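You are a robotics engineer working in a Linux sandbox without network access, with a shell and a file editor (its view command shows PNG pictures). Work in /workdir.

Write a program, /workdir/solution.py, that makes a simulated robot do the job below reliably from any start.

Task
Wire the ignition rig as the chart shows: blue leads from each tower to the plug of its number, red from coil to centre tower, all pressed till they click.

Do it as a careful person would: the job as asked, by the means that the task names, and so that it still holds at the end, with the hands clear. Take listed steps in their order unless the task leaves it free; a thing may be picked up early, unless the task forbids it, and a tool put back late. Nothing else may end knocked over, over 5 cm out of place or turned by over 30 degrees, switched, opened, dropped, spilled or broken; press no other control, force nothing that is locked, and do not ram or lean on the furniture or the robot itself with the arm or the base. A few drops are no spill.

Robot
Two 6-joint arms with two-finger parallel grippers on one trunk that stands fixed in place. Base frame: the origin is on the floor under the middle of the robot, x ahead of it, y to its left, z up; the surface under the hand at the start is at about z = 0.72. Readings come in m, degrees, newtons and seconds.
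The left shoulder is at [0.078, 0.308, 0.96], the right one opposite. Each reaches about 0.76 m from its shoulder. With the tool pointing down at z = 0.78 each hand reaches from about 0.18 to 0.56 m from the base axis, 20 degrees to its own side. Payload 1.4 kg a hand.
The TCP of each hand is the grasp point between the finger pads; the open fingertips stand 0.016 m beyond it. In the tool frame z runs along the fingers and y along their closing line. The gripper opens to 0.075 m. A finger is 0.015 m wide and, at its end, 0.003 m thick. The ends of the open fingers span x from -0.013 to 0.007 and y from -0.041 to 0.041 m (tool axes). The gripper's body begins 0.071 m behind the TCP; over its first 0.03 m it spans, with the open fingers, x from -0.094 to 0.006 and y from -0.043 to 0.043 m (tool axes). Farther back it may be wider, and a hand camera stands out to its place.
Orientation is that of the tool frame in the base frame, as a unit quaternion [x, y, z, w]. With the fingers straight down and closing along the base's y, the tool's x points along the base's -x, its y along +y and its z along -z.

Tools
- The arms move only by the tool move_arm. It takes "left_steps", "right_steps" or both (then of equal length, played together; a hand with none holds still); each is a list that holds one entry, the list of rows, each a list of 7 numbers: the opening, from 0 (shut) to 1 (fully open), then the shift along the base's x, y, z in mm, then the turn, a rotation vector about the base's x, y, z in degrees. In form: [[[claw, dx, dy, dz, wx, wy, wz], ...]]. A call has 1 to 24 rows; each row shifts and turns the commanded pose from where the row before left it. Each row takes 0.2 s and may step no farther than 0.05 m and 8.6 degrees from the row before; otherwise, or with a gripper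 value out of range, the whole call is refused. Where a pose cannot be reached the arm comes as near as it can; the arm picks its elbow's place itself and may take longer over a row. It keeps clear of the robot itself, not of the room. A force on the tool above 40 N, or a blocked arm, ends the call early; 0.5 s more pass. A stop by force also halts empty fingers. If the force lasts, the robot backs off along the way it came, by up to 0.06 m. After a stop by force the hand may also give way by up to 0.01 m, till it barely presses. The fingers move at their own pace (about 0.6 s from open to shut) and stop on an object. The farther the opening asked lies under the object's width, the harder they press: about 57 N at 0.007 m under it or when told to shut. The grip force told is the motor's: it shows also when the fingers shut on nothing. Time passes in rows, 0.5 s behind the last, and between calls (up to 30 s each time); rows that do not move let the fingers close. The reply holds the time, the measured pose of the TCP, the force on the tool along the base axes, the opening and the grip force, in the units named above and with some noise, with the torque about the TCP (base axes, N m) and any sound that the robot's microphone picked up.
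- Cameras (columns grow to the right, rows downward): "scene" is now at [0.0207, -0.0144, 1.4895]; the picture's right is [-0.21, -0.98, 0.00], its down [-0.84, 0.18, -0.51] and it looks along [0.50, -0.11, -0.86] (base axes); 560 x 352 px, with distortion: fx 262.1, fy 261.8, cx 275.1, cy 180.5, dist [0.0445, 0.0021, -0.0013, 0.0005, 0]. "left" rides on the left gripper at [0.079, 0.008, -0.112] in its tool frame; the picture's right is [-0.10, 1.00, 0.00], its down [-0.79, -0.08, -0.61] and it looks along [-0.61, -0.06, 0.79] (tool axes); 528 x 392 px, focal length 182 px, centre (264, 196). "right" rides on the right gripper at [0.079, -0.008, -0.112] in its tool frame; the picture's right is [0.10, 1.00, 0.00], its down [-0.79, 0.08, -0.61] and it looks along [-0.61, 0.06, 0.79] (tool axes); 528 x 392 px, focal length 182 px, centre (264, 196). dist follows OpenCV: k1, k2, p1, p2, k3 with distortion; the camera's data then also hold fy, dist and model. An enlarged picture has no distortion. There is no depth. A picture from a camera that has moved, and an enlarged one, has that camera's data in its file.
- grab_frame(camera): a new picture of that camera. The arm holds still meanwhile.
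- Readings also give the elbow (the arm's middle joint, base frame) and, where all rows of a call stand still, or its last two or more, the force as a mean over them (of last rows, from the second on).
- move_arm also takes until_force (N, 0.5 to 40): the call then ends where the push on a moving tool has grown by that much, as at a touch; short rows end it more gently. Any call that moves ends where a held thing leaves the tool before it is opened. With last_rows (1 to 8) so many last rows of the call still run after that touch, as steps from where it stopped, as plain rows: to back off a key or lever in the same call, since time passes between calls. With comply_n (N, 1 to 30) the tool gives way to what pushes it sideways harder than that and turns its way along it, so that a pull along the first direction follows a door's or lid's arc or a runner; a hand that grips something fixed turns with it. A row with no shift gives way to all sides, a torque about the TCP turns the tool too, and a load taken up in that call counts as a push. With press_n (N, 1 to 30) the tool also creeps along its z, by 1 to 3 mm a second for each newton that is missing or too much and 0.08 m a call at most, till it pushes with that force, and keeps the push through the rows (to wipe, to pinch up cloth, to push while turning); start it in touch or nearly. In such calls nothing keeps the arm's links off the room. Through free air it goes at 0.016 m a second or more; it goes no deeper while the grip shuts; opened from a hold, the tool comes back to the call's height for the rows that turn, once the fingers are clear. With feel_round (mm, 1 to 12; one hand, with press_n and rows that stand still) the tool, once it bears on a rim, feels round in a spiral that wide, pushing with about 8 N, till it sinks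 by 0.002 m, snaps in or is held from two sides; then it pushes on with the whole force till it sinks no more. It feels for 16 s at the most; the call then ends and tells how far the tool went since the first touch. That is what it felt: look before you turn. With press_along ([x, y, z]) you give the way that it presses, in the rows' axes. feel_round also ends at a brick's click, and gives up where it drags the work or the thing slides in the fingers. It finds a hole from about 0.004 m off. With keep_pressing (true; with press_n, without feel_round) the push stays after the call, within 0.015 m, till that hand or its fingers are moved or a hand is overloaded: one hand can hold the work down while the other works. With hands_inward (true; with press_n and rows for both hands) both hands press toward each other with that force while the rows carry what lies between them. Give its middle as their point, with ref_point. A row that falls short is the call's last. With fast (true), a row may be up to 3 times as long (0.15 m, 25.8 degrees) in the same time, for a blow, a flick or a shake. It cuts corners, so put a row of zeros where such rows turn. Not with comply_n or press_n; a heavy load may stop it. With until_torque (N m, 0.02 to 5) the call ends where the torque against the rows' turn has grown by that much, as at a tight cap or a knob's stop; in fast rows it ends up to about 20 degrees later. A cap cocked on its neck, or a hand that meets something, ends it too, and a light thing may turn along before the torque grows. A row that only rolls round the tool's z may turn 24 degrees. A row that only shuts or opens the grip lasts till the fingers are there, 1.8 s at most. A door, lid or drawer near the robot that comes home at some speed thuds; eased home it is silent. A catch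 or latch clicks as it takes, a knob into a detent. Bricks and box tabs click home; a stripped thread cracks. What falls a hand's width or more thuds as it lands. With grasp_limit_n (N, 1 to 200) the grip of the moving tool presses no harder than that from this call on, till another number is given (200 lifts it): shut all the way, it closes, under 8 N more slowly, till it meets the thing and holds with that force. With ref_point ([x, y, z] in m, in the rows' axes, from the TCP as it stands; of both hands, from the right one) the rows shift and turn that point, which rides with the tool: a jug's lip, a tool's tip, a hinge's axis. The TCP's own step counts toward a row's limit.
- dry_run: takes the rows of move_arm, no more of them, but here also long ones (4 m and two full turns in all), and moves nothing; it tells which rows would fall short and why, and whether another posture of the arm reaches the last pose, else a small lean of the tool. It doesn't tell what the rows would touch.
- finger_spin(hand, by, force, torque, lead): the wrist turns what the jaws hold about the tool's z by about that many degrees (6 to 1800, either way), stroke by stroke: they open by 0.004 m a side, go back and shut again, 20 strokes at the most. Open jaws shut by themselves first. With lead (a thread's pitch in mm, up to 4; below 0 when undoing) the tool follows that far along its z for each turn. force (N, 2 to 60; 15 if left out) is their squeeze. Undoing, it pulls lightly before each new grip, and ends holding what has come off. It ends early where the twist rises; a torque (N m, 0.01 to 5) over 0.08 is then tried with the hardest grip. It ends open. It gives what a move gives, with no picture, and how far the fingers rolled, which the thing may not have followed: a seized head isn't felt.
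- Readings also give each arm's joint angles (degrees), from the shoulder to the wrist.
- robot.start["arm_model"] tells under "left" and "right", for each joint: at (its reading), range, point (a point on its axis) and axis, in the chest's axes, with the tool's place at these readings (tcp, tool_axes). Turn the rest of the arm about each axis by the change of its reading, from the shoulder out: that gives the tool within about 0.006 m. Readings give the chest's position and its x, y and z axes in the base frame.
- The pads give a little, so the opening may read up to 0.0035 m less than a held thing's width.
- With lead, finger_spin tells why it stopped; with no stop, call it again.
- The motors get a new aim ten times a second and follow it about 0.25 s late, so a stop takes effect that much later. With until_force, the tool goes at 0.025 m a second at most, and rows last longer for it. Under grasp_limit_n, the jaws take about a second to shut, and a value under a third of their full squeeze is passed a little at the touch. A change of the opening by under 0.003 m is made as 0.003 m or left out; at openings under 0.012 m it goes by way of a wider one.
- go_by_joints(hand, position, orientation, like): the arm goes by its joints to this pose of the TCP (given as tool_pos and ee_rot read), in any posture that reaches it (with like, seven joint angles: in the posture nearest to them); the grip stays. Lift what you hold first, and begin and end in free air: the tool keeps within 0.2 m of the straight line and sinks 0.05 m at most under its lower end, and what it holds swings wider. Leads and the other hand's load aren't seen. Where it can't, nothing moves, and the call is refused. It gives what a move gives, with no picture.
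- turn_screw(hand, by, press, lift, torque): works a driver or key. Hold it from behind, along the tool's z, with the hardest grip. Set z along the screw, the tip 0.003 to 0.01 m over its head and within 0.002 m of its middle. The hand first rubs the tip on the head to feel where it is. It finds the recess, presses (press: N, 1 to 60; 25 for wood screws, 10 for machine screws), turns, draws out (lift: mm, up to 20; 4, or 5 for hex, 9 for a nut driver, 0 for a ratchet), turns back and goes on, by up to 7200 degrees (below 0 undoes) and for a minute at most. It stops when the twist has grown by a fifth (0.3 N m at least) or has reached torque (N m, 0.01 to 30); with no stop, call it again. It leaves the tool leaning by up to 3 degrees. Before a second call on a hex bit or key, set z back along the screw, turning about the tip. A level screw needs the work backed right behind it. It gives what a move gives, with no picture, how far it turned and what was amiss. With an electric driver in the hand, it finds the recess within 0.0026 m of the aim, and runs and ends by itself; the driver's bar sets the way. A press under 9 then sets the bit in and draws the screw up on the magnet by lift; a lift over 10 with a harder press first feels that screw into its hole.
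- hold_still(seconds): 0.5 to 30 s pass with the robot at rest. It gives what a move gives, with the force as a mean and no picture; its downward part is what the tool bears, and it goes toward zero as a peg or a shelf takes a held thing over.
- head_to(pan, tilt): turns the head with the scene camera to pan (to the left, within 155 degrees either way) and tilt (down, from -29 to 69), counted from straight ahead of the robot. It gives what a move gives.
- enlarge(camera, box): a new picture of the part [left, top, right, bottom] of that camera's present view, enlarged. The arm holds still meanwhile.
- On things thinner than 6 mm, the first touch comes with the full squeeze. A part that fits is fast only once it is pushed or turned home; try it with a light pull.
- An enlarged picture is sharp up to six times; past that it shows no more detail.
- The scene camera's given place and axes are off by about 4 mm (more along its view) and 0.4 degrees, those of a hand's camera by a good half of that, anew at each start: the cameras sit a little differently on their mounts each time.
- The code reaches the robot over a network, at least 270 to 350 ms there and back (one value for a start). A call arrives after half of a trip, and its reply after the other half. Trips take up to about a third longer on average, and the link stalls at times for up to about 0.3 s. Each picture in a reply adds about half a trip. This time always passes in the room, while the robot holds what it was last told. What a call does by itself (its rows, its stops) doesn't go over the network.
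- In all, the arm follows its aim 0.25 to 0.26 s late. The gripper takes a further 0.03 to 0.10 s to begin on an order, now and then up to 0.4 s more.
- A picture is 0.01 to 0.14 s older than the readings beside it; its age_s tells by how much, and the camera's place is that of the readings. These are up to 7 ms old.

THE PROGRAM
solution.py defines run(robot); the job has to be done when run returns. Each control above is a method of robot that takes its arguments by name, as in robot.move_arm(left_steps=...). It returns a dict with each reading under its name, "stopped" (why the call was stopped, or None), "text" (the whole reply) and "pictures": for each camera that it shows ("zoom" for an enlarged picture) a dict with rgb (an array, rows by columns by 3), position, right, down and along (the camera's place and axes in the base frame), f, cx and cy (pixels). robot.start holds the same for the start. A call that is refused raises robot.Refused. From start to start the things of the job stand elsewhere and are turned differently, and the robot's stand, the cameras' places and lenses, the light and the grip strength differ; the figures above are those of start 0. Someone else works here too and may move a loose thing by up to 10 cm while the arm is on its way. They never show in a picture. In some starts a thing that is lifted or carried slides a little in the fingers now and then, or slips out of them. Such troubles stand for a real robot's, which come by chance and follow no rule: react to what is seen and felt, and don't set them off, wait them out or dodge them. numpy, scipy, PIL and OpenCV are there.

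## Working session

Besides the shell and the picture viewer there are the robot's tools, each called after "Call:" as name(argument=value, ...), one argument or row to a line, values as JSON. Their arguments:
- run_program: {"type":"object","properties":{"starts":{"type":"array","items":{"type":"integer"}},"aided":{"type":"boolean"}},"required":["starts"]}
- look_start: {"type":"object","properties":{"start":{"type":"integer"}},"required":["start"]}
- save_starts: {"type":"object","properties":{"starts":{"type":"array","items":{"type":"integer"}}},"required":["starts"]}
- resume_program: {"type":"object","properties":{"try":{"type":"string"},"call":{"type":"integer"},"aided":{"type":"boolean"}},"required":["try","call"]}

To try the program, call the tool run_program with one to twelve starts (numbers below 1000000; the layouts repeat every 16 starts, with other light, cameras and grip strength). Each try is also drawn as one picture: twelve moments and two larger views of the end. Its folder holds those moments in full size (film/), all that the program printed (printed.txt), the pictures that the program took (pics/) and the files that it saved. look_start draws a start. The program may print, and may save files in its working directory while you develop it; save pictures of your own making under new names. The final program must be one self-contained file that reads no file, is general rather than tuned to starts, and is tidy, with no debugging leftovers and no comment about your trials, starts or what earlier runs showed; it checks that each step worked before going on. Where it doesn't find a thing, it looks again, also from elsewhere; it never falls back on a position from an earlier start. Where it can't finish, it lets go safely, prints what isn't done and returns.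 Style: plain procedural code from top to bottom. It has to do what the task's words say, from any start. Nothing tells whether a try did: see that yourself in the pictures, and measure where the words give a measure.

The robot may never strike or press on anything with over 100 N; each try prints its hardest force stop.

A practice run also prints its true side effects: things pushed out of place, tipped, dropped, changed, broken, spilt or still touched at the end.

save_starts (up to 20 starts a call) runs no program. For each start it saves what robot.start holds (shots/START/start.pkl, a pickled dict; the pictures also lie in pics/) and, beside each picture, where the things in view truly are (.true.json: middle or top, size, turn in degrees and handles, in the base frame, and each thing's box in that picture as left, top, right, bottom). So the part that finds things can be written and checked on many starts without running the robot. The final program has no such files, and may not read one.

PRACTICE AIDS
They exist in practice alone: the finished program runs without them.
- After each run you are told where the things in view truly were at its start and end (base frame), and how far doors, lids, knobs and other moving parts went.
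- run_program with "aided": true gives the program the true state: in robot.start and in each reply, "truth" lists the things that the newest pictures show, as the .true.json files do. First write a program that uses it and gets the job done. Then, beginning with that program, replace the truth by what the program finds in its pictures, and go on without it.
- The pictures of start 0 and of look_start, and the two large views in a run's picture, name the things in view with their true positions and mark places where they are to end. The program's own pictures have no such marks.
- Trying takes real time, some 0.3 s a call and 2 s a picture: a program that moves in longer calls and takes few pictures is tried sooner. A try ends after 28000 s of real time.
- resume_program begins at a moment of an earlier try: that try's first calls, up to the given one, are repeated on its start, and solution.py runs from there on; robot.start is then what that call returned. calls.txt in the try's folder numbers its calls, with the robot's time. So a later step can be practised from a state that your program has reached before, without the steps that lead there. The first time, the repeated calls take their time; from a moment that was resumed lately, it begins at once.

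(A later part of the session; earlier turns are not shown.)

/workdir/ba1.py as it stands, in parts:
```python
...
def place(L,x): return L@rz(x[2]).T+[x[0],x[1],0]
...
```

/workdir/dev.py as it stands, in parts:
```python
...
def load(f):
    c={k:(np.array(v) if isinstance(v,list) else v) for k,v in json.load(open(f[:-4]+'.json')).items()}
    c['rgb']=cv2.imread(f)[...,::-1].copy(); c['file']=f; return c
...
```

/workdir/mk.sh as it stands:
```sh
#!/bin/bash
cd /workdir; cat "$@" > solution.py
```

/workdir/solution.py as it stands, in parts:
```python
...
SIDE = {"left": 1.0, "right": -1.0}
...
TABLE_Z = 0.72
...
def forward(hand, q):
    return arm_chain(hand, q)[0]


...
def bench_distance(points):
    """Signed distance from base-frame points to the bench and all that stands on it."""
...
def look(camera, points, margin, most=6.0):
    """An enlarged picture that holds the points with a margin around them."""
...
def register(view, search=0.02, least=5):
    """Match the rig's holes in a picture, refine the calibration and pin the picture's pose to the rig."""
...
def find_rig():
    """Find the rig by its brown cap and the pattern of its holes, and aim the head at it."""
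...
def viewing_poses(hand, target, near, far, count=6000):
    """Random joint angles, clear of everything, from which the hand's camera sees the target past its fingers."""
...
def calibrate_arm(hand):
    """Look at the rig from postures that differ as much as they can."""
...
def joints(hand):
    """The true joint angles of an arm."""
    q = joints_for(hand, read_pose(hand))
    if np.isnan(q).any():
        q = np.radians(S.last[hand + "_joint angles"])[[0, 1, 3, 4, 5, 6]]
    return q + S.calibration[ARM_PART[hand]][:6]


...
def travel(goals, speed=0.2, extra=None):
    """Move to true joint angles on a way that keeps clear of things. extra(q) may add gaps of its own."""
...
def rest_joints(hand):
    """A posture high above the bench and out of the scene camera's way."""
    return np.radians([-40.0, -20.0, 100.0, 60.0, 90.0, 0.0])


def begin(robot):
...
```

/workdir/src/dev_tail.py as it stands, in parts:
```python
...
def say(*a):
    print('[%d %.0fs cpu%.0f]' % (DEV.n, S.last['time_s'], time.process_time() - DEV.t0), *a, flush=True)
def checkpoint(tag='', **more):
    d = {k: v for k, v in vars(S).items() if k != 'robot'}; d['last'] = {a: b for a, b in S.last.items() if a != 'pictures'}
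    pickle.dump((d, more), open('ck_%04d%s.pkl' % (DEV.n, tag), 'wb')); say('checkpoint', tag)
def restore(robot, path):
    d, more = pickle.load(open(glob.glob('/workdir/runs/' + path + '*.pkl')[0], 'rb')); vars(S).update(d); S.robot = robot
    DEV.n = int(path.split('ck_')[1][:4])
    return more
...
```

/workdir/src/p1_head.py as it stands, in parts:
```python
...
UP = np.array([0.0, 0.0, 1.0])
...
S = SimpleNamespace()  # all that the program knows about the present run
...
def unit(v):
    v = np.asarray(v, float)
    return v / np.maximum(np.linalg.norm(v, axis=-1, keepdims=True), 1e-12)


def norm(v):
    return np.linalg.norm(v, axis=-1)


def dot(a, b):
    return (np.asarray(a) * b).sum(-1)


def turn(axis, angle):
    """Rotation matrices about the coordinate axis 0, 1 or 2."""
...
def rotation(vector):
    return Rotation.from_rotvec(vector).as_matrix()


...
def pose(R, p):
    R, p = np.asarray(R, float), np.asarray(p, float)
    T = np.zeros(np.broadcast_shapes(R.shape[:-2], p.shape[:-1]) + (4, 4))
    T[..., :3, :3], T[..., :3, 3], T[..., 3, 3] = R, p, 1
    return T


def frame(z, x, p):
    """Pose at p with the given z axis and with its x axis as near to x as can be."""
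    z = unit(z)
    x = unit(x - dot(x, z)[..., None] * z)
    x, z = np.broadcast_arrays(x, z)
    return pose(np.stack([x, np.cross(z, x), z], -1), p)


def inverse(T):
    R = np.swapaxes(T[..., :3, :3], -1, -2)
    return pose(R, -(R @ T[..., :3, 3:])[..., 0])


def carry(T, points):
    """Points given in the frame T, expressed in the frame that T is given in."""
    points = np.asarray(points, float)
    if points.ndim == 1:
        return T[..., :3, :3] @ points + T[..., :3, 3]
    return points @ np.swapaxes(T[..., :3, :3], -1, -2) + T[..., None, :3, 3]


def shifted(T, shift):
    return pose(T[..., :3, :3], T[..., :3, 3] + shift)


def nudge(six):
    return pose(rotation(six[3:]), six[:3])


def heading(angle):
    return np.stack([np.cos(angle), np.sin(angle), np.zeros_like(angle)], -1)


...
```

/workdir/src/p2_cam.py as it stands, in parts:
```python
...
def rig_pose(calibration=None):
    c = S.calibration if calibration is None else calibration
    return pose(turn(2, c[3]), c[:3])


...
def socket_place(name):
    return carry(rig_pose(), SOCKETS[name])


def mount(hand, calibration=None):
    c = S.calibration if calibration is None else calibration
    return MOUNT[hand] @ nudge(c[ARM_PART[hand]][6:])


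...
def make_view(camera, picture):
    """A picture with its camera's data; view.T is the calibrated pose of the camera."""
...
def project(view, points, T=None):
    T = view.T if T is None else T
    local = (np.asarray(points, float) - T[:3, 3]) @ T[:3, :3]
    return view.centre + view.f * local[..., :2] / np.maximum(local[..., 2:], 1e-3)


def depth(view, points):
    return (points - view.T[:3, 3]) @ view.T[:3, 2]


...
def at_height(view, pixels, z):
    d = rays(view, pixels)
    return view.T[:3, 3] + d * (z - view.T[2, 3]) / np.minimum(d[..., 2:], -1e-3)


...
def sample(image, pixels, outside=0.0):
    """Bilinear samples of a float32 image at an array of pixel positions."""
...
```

View /workdir/v/b.png

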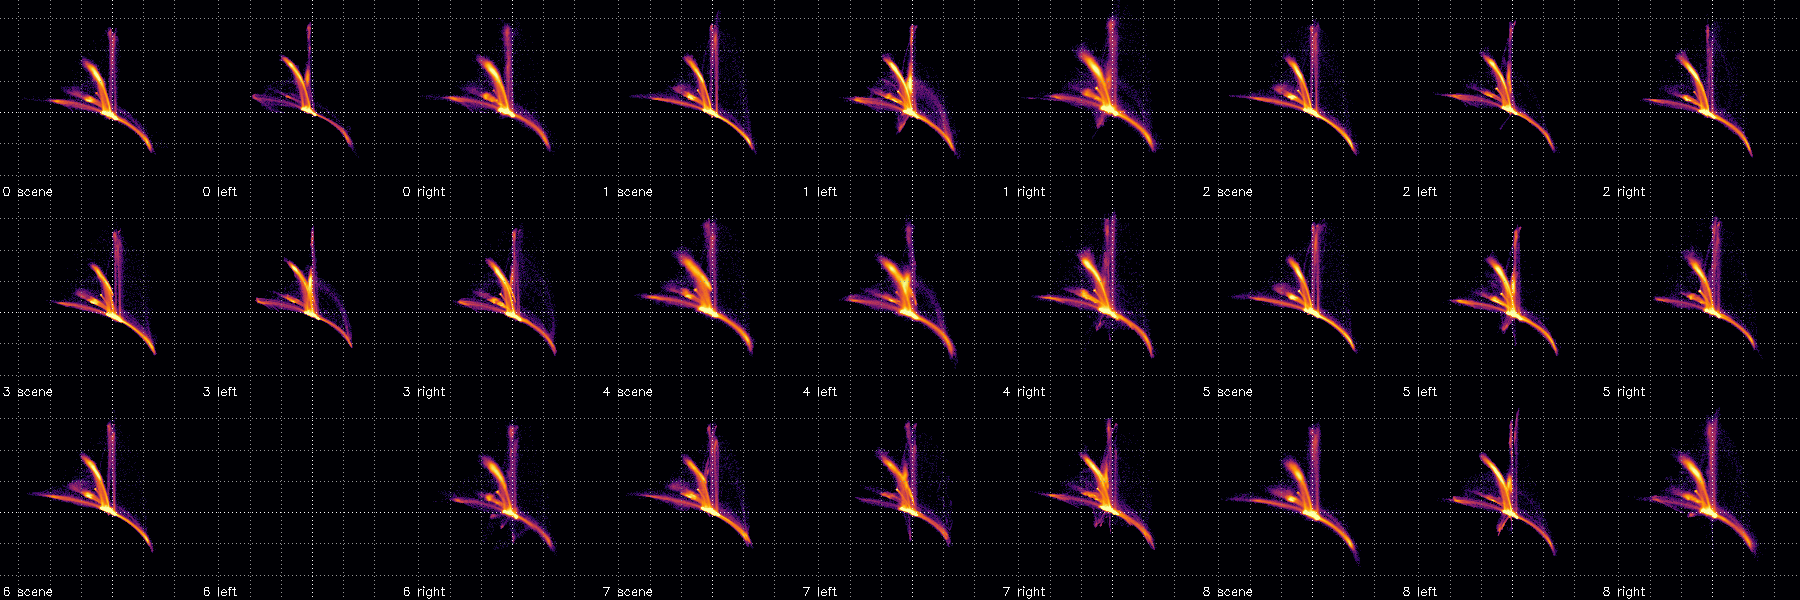

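```bash
cd /workdir
cat > src/p4_see.py <<'E'


# ---------------------------------------------------------------- seeing boots
# A boot's frame has its origin in the middle of the barrel, z along the pin and the tail toward -x.

PIN_TIP = np.array([0.0, 0.0, 0.028])
PIN_MIDDLE = np.array([0.0, 0.0, 0.020])
TAIL_END = np.array([-0.022, 0.0, -0.0045])
BARREL_BASE = 0.012
BODY, BRASS, CABLE = range(3)


def rings(axis, through, profile):
    """Points on circles about a line along a coordinate axis; the profile lists station and radius."""
    a = np.linspace(0, 2 * np.pi, 24, endpoint=False)
    points = [np.roll(np.c_[0 * a + station, r * np.cos(a), r * np.sin(a)], axis, 1) for station, r in profile]
    return np.vstack(points) + through


# Each part: its colour, its surface, and how many points mark its outline.
BOOT_PARTS = (
    (BODY, rings(2, 0, [(-0.012, 0.0068), (-0.009, 0.008), (0.0105, 0.008), (0.012, 0.0073)]), 40),
    (BODY, rings(0, TAIL_END * UP, [(0.0, 0.0068), (-0.008, 0.0063), (-0.022, 0.0042)]), 28),
    (BRASS, rings(2, 0, [(0.012, 0.0028), (0.0265, 0.0028), (0.028, 0.0018)]), 36),
    (CABLE, rings(0, TAIL_END * UP, [(-0.022, 0.003), (-0.029, 0.003)]), 16))
OUTLINE_COLOUR = np.concatenate([[colour] * count for colour, _, count in BOOT_PARTS])


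def spread_directions(count):
    k = np.arange(count) + 0.5
    z = 1 - 2 * k / count
    return heading(2.399963 * k) * np.sqrt(1 - z * z)[:, None] + z[:, None] * UP


def colours(view):
    """How blue, how red, how brassy and how dark each pixel is."""
    if not hasattr(view, "colours"):
        r, g, b = np.moveaxis(np.log(cv2.GaussianBlur(view.rgb.astype(np.float32), (0, 0), 0.7) + 6), -1, 0)
        view.colours = {
            "blue": np.clip((b - r - 0.3) / 0.5, 0, 1) * np.clip((b - g - 0.12) / 0.12, 0, 1),
            "red": np.clip((r - g - 0.25) / 0.55, 0, 1) * np.clip((b - g + 0.2 * (r - g) + 0.04) / 0.08, 0, 1),
            "brass": np.clip((g - b - 0.2) / 0.35, 0, 1) * np.clip((0.55 * (g - b) - (r - g) + 0.04) / 0.08, 0, 1),
            "dark": np.clip((5.2 - np.maximum(np.maximum(r, g), b)) / 0.7, 0, 3)}
    return view.colours


def boot_outline(sight):
    """Points on a boot's outline as seen along sight, their outward normals, and which of them show."""
    across = frame(sight, np.roll(sight, 1) * [1, -2, 3] + 0.01, np.zeros(3))[:3, :2]
    canvas = np.full((160, 160), -1, np.int16)
    points, normals = [], []
    for k in sorted(range(4), key=lambda k: -[0, 0, sight[2], -sight[0]][k]):
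        hull = cv2.convexHull((BOOT_PARTS[k][1] @ across * 2000 + 80).astype(np.float32))
        cv2.fillConvexPoly(canvas, (hull * 16).astype(np.int32), BOOT_PARTS[k][0], shift=4)
    for _, surface, count in BOOT_PARTS:
        loop = surface[cv2.convexHull((surface @ across * 2000).astype(np.float32), returnPoints=False)[:, 0]]
        loop = np.vstack([loop, loop[:1]])
        gone = np.r_[0, np.cumsum(norm(np.diff(loop @ across, axis=0)))]
        at = (np.arange(count) + 0.5) / count * gone[-1]
        points.append(np.stack([np.interp(at, gone, c) for c in loop.T], -1))
        normals.append(unit(np.cross(np.diff(loop, axis=0)[np.searchsorted(gone, at) - 1], sight)))
    points, normals = np.vstack(points), np.vstack(normals)
    within, beyond = (canvas[tuple(np.rint((points + d * normals) @ across * 2000 + 80).astype(int).T[::-1])]
                      for d in (-0.0008, 0.0008))
    cut_end = (points[:, 0] < -0.0285)
    return points, normals, (within == OUTLINE_COLOUR) & (beyond != OUTLINE_COLOUR) & ~cut_end


SIGHTS = spread_directions(400)
OUTLINES = [np.array(part) for part in zip(*map(boot_outline, SIGHTS))]


def outline_match(view, colour, poses, outline, reach):
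    """For each pose and outline point, how clearly the picture changes colour there (at most 1)."""
    maps = colours(view)
    layers = np.dstack([maps["dark" if colour == "blue" else "red"], maps["brass"], maps[colour]])
    points, normals, shown = outline
    local = (inverse(view.T) @ poses).astype(np.float32)
    values = []
    for d in (-min(reach, 0.002), reach):
        p = (points + d * normals).astype(np.float32) @ np.swapaxes(local[:, :3, :3], 1, 2) + local[:, None, :3, 3]
        pixels = view.centre.astype(np.float32) + view.f * p[..., :2] / np.maximum(p[..., 2:], 0.01)
        values.append(sample(layers, pixels, np.nan)[:, np.arange(len(OUTLINE_COLOUR)), OUTLINE_COLOUR])
    return np.nan_to_num(np.clip(np.minimum(values[0] - values[1], 2 * values[0] - 0.4), -0.3, 1)) * shown


def rough_boot(views, colour, pin):
    """The pose that fits best among those with the pin's middle at the given place."""
    axes = spread_directions(260)
    poses = frame(axes, -UP, np.zeros(3))[:, None] @ pose(turn(2, np.radians(np.arange(-180, 180, 18))), np.zeros(3))
    poses = poses.reshape(-1, 4, 4)
    poses = shifted(poses, pin - carry(poses, PIN_MIDDLE))
    for keep in (1200, 300, 1):
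        views = views[1:] + views[:1]
        score = 0
        for view in views[:1] if keep > 1000 else views:
            nearest = (unit(pin - view.T[:3, 3]) @ poses[:, :3, :3] @ SIGHTS.T).argmax(1)
            score = score + outline_match(view, colour, poses, [part[nearest] for part in OUTLINES], 0.003).sum(1)
        poses = poses[np.argsort(-score)[:keep]]
    return poses[0]


def fit_boot(views, colour, start, spread, trust=None):
    """Refine a boot's pose; the first view counts as exact and the others may be off a little.

    Spread is how far to search along and about the boot's own axes, and trust how far it may stray.
    Gives the pose and, for each view, the share of the outline that was found.
    """
    slack = np.full(3 * len(views) - 3, 0.0012)
    trust = np.r_[np.full(6, 9.0) if trust is None else trust, slack]
    mean, covariance = np.zeros(len(trust)), np.diag(np.r_[spread, slack] ** 2)
    for reach in np.geomspace(0.003, 0.0006, 14):
        tries = S.random.multivariate_normal(mean, covariance, 260, method="cholesky")
        tries[0] = mean
        poses = start @ pose(rotation(tries[:, 3:6]), tries[:, :3])
        score, shares = -0.7 * dot(tries / trust, tries / trust), []
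        for k, view in enumerate(views):
            outline = boot_outline(unit(poses[0, :3, 3] - view.T[:3, 3]) @ poses[0, :3, :3])
            moved = shifted(poses, tries[:, 3 + 3 * k:6 + 3 * k] * (k > 0))
            match = outline_match(view, colour, moved, outline, max(reach, 1.3 * depth(view, start[:3, 3]) / view.f)).sum(1)
            score = score + match
            shares.append(match[0] / outline[2].sum())
        best = tries[np.argsort(-score)[:26]]
        covariance = 0.35 * covariance + 0.65 * (best - mean).T @ (best - mean) / len(best)
        mean = best.mean(0)
    return start @ nudge(mean[:6]), np.array(shares)
E
cat > lib.py <<'E'
import pickle,glob,json,sys,time,os
for _f in sorted(glob.glob('/workdir/src/p[1-9]_*.py')): exec(compile(open(_f).read(),_f,'exec'))
np.set_printoptions(precision=4,suppress=True,linewidth=200)
def state(path):
    d,more=pickle.load(open(glob.glob('/workdir/runs/'+path+'*.pkl')[0],'rb')); vars(S).update(d); return more
def pic(f,cam):
    f=glob.glob('/workdir/runs/'+f+'*.png')[0]
    c=json.load(open(f[:-4]+'.json')); c['rgb']=cv2.imread(f)[...,::-1].copy(); return make_view(cam,c)
def draw_boot(view,T,k=2,half=0.04,size=400,im=None):
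    pts,nr,sh=boot_outline(unit(T[:3,3]-view.T[:3,3])@T[:3,:3])
    c=project(view,T[:3,3]); k=size/(2*half*view.f/depth(view,T[:3,3]))
    M=np.array([[k,0,size/2-k*c[0]],[0,k,size/2-k*c[1]]])
    im=cv2.warpAffine(view.rgb,M,(size,size),flags=cv2.INTER_CUBIC)
    im=(255*(im/255.)**0.7).astype(np.uint8)
    for p,cl in zip(project(view,carry(T,pts[sh])),OUTLINE_COLOUR[sh]):
        u=M@np.r_[p,1]; cv2.circle(im,(int(u[0]*8),int(u[1]*8)),9,[(0,255,0),(255,0,255),(255,255,0)][cl],-1,cv2.LINE_AA,3)
    return im
def sheet(ims,cols,out='/workdir/v/a.png',labels=None):
    h=max(i.shape[0] for i in ims); w=max(i.shape[1] for i in ims); rows=-(-len(ims)//cols)
    M=np.zeros((rows*h,cols*w,3),np.uint8)
    for n,i in enumerate(ims):
        i=i.copy()
        if labels: cv2.putText(i,str(labels[n]),(3,14),0,0.45,(255,255,0),1,cv2.LINE_AA)
        M[n//cols*h:n//cols*h+i.shape[0],n%cols*w:n%cols*w+i.shape[1]]=i
    cv2.imwrite(out,M[...,::-1])
E
cat > t1.py <<'E'
from lib import *
state('009_start1/ck_0172')
ims=[]
hole=carry(rig_pose(),[-.109,.187,.742])
T0=frame([0,0,-1],np.array([-1.,0,0]),hole+[0,0,.012])
V=[pic('008_start1/pics/094','left'),pic('008_start1/pics/099','left')]
t=time.time();T,sh=fit_boot(V,'blue',T0,np.r_[[.002]*3,[.06]*3]);print(time.time()-t,sh,T,hole)
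ims+=[draw_boot(v,T) for v in V]
V=[pic('008_start1/pics/106','left')]
tl=V[0].T@inverse(mount('left'))
T,sh=fit_boot(V,'blue',tl@pose(np.eye(3),[0.002,0,.009]),np.r_[[.002]*3,[.06]*3]);print(sh,inverse(tl)@T)
ims+=[draw_boot(v,T) for v in V]
v=pic('009_start1/pics/199','scene'); w=pic('009_start1/pics/200','right')
for V,pin in (([v],at_height(v,np.array([(1210-1008)/.9,(844-706)/.9]),.885)),):
    t=time.time();T=rough_boot(V,'blue',pin);print(time.time()-t); ims+=[draw_boot(v,T) for v in V]
    T,sh=fit_boot(V,'blue',T,np.r_[[.003]*3,[.1]*3]);print(sh,T)
    ims+=[draw_boot(v,T) for v in V]
v=pic('007_start1/pics/007','scene')
for px in ((952-840,392),(1665-840,283),(1587-840,78)):
    pin=at_height(v,np.array(px)/1.5,.728);V=[v]
    T=rough_boot(V,'blue',pin);T,sh=fit_boot(V,'blue',T,np.r_[[.003]*3,[.1]*3]);print(sh,T[:3,2])
    ims+=[draw_boot(v,T) for v in V]
sheet(ims,4)
E
python3 t1.py
```

```text
0.07488441467285156 [0.8584 0.5558] [[-0.9965  0.0133  0.083   0.2695]
 [ 0.0131  0.9999 -0.0033  0.0532]
 [-0.083  -0.0022 -0.9965  0.7609]
 [ 0.      0.      0.      1.    ]] [0.2741 0.0519 0.7406]
[0.6772] [[ 0.9999 -0.0095 -0.0137  0.0076]
 [ 0.0096  0.9999  0.0048  0.0007]
 [ 0.0136 -0.005   0.9999  0.003 ]
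 [ 0.      0.      0.      1.    ]]
0.10901260375976562
[0.9381] [[-0.5475  0.391  -0.7398  0.495 ]
 [ 0.0093 -0.8812 -0.4726 -0.3764]
 [-0.8367 -0.2656  0.4789  0.8887]
 [ 0.      0.      0.      1.    ]]
[0.6575] [ 0.0539 -0.9975 -0.0452]
[0.7982] [ 0.2069 -0.9625 -0.1755]
[0.8876] [-0.9094 -0.3992  0.1166]
```

View /workdir/v/a.png

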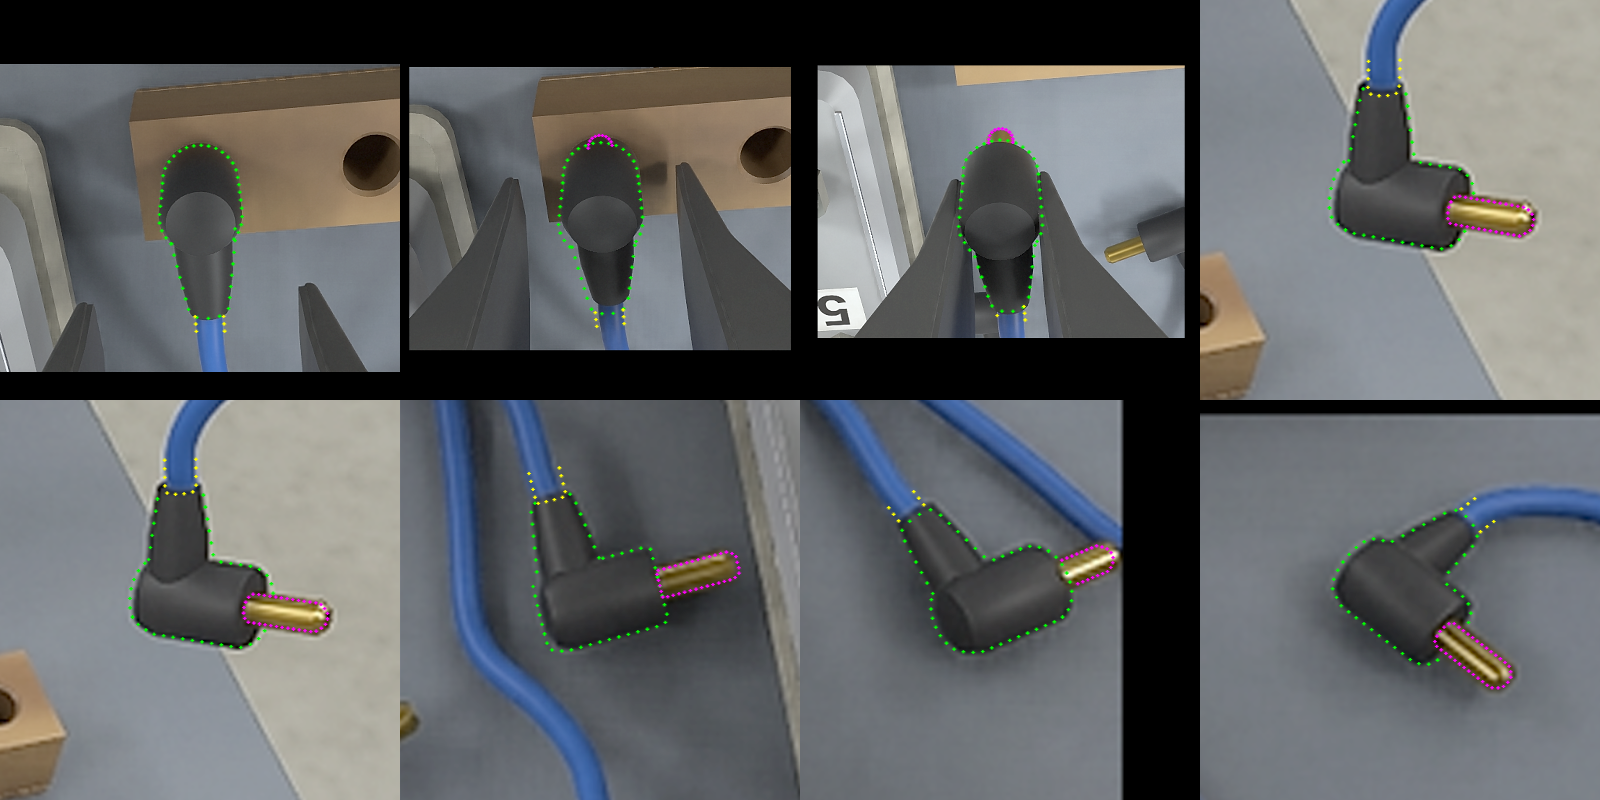

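```bash
cd /workdir && cat > t2.py <<'E'
from lib import *
import lib
state('009_start1/ck_0172')
hole=carry(rig_pose(),[-.109,.187,.742]); p=socket_place('plug 6')
X=np.array([-1.,0,0])
data=[([pic('008_start1/pics/094','left')],frame([0,0,-1],X,hole+[0,0,.012])),([pic('008_start1/pics/099','left')],frame([0,0,-1],X,hole+[0,0,.012])),
 ([pic('009_start1/pics/176','left')],frame([0,0,-1],X,p+[0,0,.012]))]
ims=[]
for V,T in data: ims.append(draw_boot(V[0],T,half=.028,size=500))
v=pic('007_start1/pics/007','scene')
for px in ((952-840,392),(1665-840,283),(1587-840,78)):
    pin=at_height(v,np.array(px)/1.5,.727);V=[v]
    T=rough_boot(V,'blue',pin);T,sh=fit_boot(V,'blue',T,np.r_[[.001]*3,[.1]*3],np.r_[[.0005]*3,[1]*3]);print(sh,T[:3,2],T[:3,3])
    ims+=[draw_boot(v,T,half=.035,size=500) for v in V]
sheet(ims,3)
E
python3 t2.py
```

```text
[0.612] [ 0.049  -0.9973 -0.0552] [0.3879 0.047  0.7277]
[0.7226] [ 0.1864 -0.9808 -0.0569] [ 0.3508 -0.351   0.7234]
[0.8595] [-0.9126 -0.4037  0.0649] [ 0.5128 -0.373   0.7255]
```

View /workdir/v/a.png

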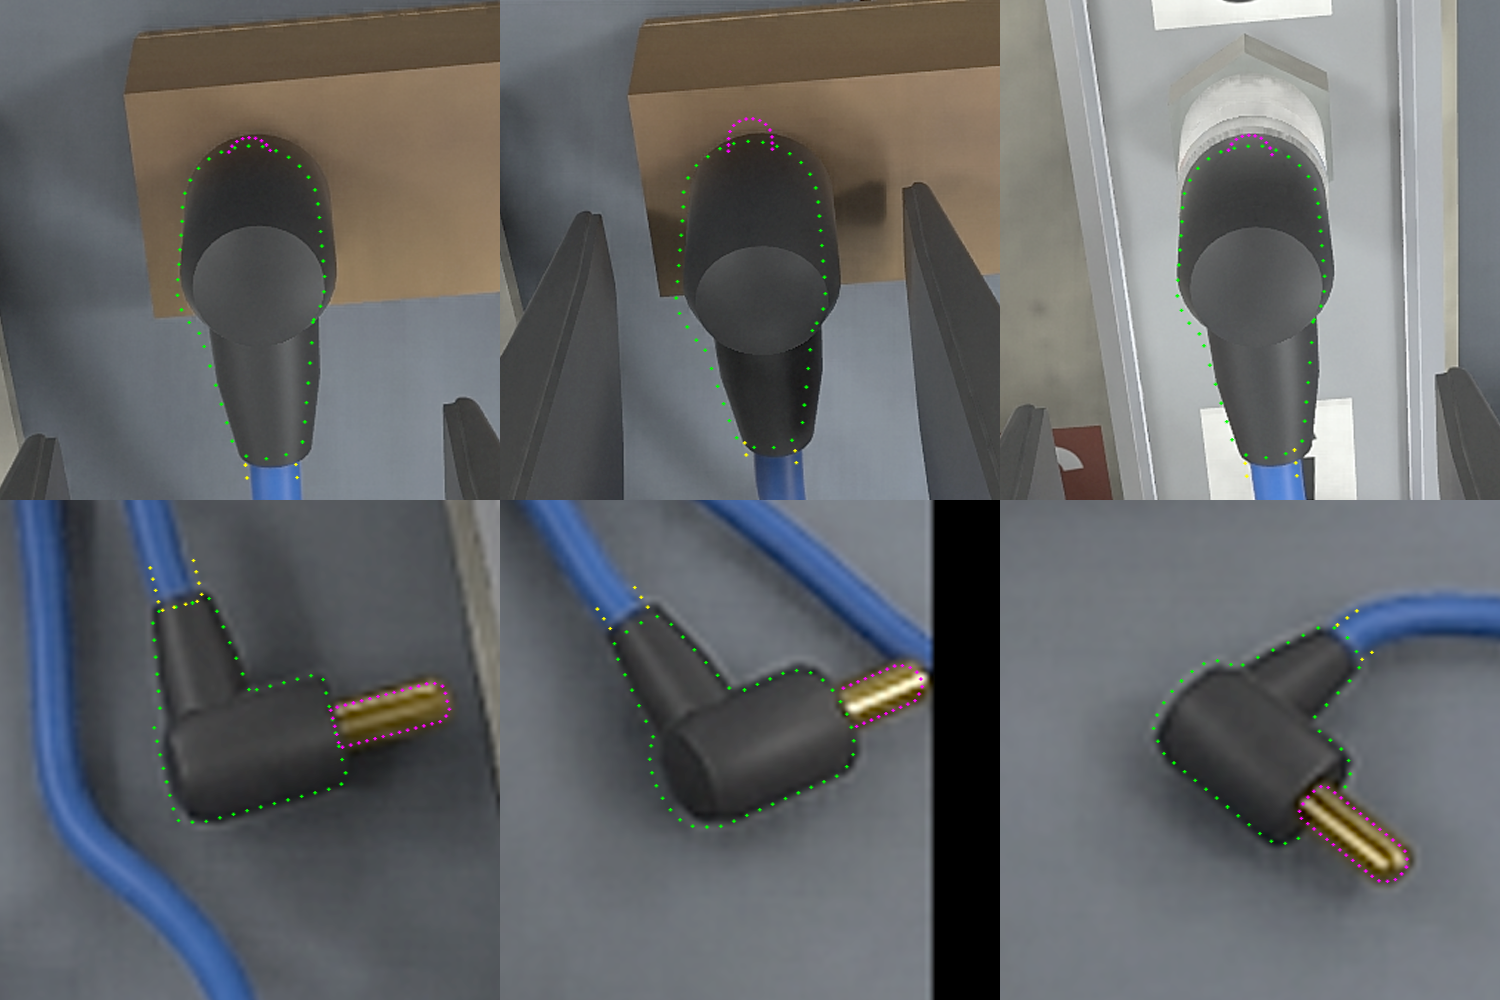

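```bash
cd /workdir && python3 - <<'E'
s=open('src/p4_see.py').read()
s=s.replace("[(-0.012, 0.0068), (-0.009, 0.008), (0.0105, 0.008), (0.012, 0.0073)]","[(-0.012, 0.007), (-0.009, 0.0085), (0.0105, 0.0085), (0.012, 0.008)]")
s=s.replace("[(0.0, 0.0068), (-0.008, 0.0063), (-0.022, 0.0042)]","[(0.0, 0.0062), (-0.008, 0.006), (-0.023, 0.0044)]")
s=s.replace("[(-0.022, 0.003), (-0.029, 0.003)]","[(-0.023, 0.0029), (-0.029, 0.0029)]").replace("TAIL_END = np.array([-0.022,","TAIL_END = np.array([-0.023,")
open('src/p4_see.py','w').write(s)
E
cat > src/p5_trace.py <<'E'


# ---------------------------------------------------------------- seeing cables

CABLE_RADIUS = 0.003
CABLE_LENGTH = {"blue": 0.27, "red": 0.21}
STEP = 0.006
BENDS = np.array([(0.0, 0.0)] + [(bend, 2 * np.pi * k / count) for bend, count in ((0.11, 6), (0.24, 9), (0.42, 11))
                                 for k in range(count)])


def find_chart():
    """Place the chart by the line along which its pale board meets the bench."""
    xs, ys = np.arange(0.17, 0.42, 0.002), np.arange(-0.32, 0.32, 0.004)
    ground = carry(rig_pose(), np.stack(np.broadcast_arrays(xs, ys[:, None], TABLE_Z), -1).reshape(-1, 3))
    view = look("scene", ground[::40], 0.01)
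    r, g, b = np.moveaxis(sample(view.rgb.astype(np.float32), project(view, ground)).reshape(len(ys), -1, 3), -1, 0)
    pale = ((r > 0.97 * b) & (r < 1.4 * b) & (g > 90)).astype(float)
    edge = ndimage.correlate1d(pale, np.r_[[-1.0] * 5, [0.5] * 10] / 5, 1, origin=-2)
    feet = np.c_[xs[edge.argmax(1)], ys][edge.max(1) > 0.75]
    best = feet[:0]
    for yaw in np.arange(-0.4, 0.4, 0.01):
        ahead = feet @ [np.cos(yaw), np.sin(yaw)]
        for level in ahead[::6]:
            on_line = feet[np.abs(ahead - level) < 0.004]
            if len(on_line) > len(best):
                best = on_line
    if len(best) >= 35:
        slope, x = np.polyfit(best[:, 1], best[:, 0], 1)
        y = (best[0, 1] + best[-1, 1]) / 2
        S.chart = (x + slope * y, y, -np.arctan(slope), max(0.22, 0.44 - (best[-1, 1] - y)))


def ridge(view, colour):
    """Distance in pixels to the edge of the cable's colour, positive inside it; and where dark things may hide it."""
    if not hasattr(view, colour):
        mask = (colours(view)[colour] > 0.5).astype(np.uint8)
        distance = cv2.distanceTransform(mask, cv2.DIST_L2, 5) - cv2.distanceTransform(1 - mask, cv2.DIST_L2, 5)
        distance = cv2.GaussianBlur(np.clip(distance, -60, 60), (0, 0), 0.6)
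        setattr(view, colour, np.dstack([distance, (colours(view)["dark"] > 1.3).astype(np.float32)]))
    return getattr(view, colour)


def cable_score(views, colour, points):
    """From -1 to 1: how well the pictures agree that the points lie on the middle of a cable."""
    total = 0.0
    for view in views:
        got = sample(ridge(view, colour), project(view, points), np.nan)
        value = np.clip(got[..., 0] * depth(view, points) / view.f / CABLE_RADIUS + 0.15, 0.7 * got[..., 1] - 0.9, 1)
        total = total + np.nan_to_num(value, nan=-0.1)
    return total / len(views)


def follow(views, colour, start, directions, length, taken=None):
    """Follow a cable from a point by a beam search. Gives the points of its middle line."""
    places = np.tile(start, (len(directions), 1))
    gains, trail, best = np.zeros(len(places)), [], (0.0, -1, 0)
    for step in range(int(length / STEP)):
        R = frame(directions, np.roll(directions, 1, 1) * [1, -2, 3] + 0.01, places)[:, :3, :3]
        fan = heading(BENDS[:, 1]) * np.sin(BENDS[:, :1]) + np.cos(BENDS[:, :1]) * UP
        ways = fan @ np.swapaxes(R, 1, 2)
        ahead = places[:, None] + STEP * ways
        gain = cable_score(views, colour, ahead) - 0.3 - 2.0 * BENDS[:, 0] ** 2
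        if taken is not None:
            gain = np.where(taken.query(ahead, distance_upper_bound=0.004)[0] < 1, np.minimum(gain, -0.1), gain)
        gain = (gains[:, None] + gain).ravel()
        ahead, ways = ahead.reshape(-1, 3), ways.reshape(-1, 3)
        order = np.argsort(-gain)[:700]
        cells = np.floor(ahead[order] / 0.0016) @ [1, 1e3, 1e6] + np.floor(ways[order] / 0.3) @ [1e9, 1e10, 1e11]
        kept = order[np.sort(np.unique(cells, return_index=True)[1])[:110]]
        places, directions, gains = ahead[kept], ways[kept], gain[kept]
        trail.append((places, kept // len(BENDS)))
        if gains[0] > best[0]:
            best = (gains[0], step, 0)
        if gains[0] < best[0] - 1.8:
            break
    points, index = [], 0
    for places, parents in trail[:best[1] + 1][::-1]:
        points.append(places[index])
        index = parents[index]
    return np.array([start] + points[::-1])


def cable_seeds(views, colour, top):
    """Points on cables below the given height, the clearest first."""
    seeds = []
    for view in views[-2:]:
        distance = ridge(view, colour)[..., 0]
        crest = (distance > 0.8) & (distance >= cv2.dilate(distance, np.ones((3, 3))) - 0.2)
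        pixels = np.argwhere(crest)[:, ::-1]
        pixels = pixels[::len(pixels) // 500 + 1]
        if len(pixels):
            points = np.stack([at_height(view, pixels, z) for z in np.arange(TABLE_Z - 0.01, top, 0.0015)], 1)
            seeds.append(points[np.arange(len(pixels)), cable_score(views, colour, points).argmax(1)])
    seeds = np.vstack(seeds + [np.zeros((0, 3))])
    score = cable_score(views, colour, seeds) if len(seeds) else np.zeros(0)
    seeds = seeds[np.argsort(-score)[:np.count_nonzero(score > 0.45)]]
    return seeds[bench_distance(seeds) > np.where(seeds[:, 2] > 0.75, 0.001, -0.003)]


def trace_cables(views, colour, top=0.92):
    """The middle lines of all cables of one colour that the pictures show."""
    seeds = cable_seeds(views, colour, top)
    lines, longest = [], CABLE_LENGTH[colour] + 0.04
    for _ in range(25):
        if not len(seeds):
            break
        taken = cKDTree(np.vstack([denser(line) for line in lines])) if lines else None
        line = follow(views, colour, seeds[0], spread_directions(30), longest, taken)
        if len(line) > 3:
            line = follow(views, colour, line[-3], unit(line[-4] - line[-2])[None], longest, taken)
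            onward = follow(views, colour, line[0], unit(line[:1] - line[1:3].mean(0)), 0.03, taken) if len(line) > 2 else line[:1]
            line = np.vstack([onward[:0:-1], line])
        seeds = seeds[1:][cKDTree(denser(line)).query(seeds[1:])[0] > 0.005] if len(seeds) > 1 else seeds[:0]
        if len(line) >= 6 and np.median(bench_distance(line)) > -0.002:
            line[1:-1] = (line[:-2] + 2 * line[1:-1] + line[2:]) / 4
            lines.append(line)
    return lines


def denser(line):
    at = np.arange(0, len(line) - 0.9, 0.25)
    return np.stack([np.interp(at, np.arange(len(line)), c) for c in line.T], -1)


def survey(hand, centre, half):
    """Pictures of a patch of the bench from the scene camera and from several places of a hand's camera."""
    corners = centre + np.array([[x, y, z] for x in (-1, 1) for y in (-1, 1) for z in (0, 1)]) * np.r_[half, 0.04]
    views = [look("scene", corners, 0.01)]
    register(views[0], 0.01, 6)
    options = viewing_poses(hand, centre, 0.27, 0.36)
    eyes = unit((forward(hand, options) @ mount(hand))[:, :3, 3] - centre)
    visited = [unit(views[0].T[:3, 3] - centre)]
    for _ in range(7):
        if len(views) == 5 or not len(options):
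            break
        novelty = np.min([norm(eyes - eye) for eye in visited], 0).clip(max=0.6)
        k = (novelty + 0.6 * eyes[:, 2] - 0.1 * norm(options - joints(hand))).argmax()
        visited.append(eyes[k])
        if travel({hand: options[k]}):
            views.append(look(hand, corners, 0.0))
            register(views[-1], 0.02, 7)
    return views
E
cat > src/e6.py <<'E'
def run(robot):
    begin(robot)
    travel({h: rest_joints(h) for h in SIDE})
    say(find_rig(), S.calibration[:4]); find_chart(); say(S.chart)
    for h in SIDE:
        say(calibrate_arm(h)); travel({h: rest_joints(h)})
    checkpoint()
    for y in (0.25, -0.25):
        c = carry(rig_pose(), [0.07, y, 0.725])
        h = min(SIDE, key=lambda h: norm(c[:2] - [0.06, 0.3 * SIDE[h]]))
        S.claw[h] = 0.02
        V = survey(h, c, [0.2, 0.15]); keep('survey', V, S.calibration, S.chart); say(len(V))
        travel({h: rest_joints(h)})
E
./mk.sh src/p[1-5]_*.py src/dev_tail.py src/e6.py; python3 -c "exec(open('/workdir/solution.py').read())"
```

```text
(no output)
```

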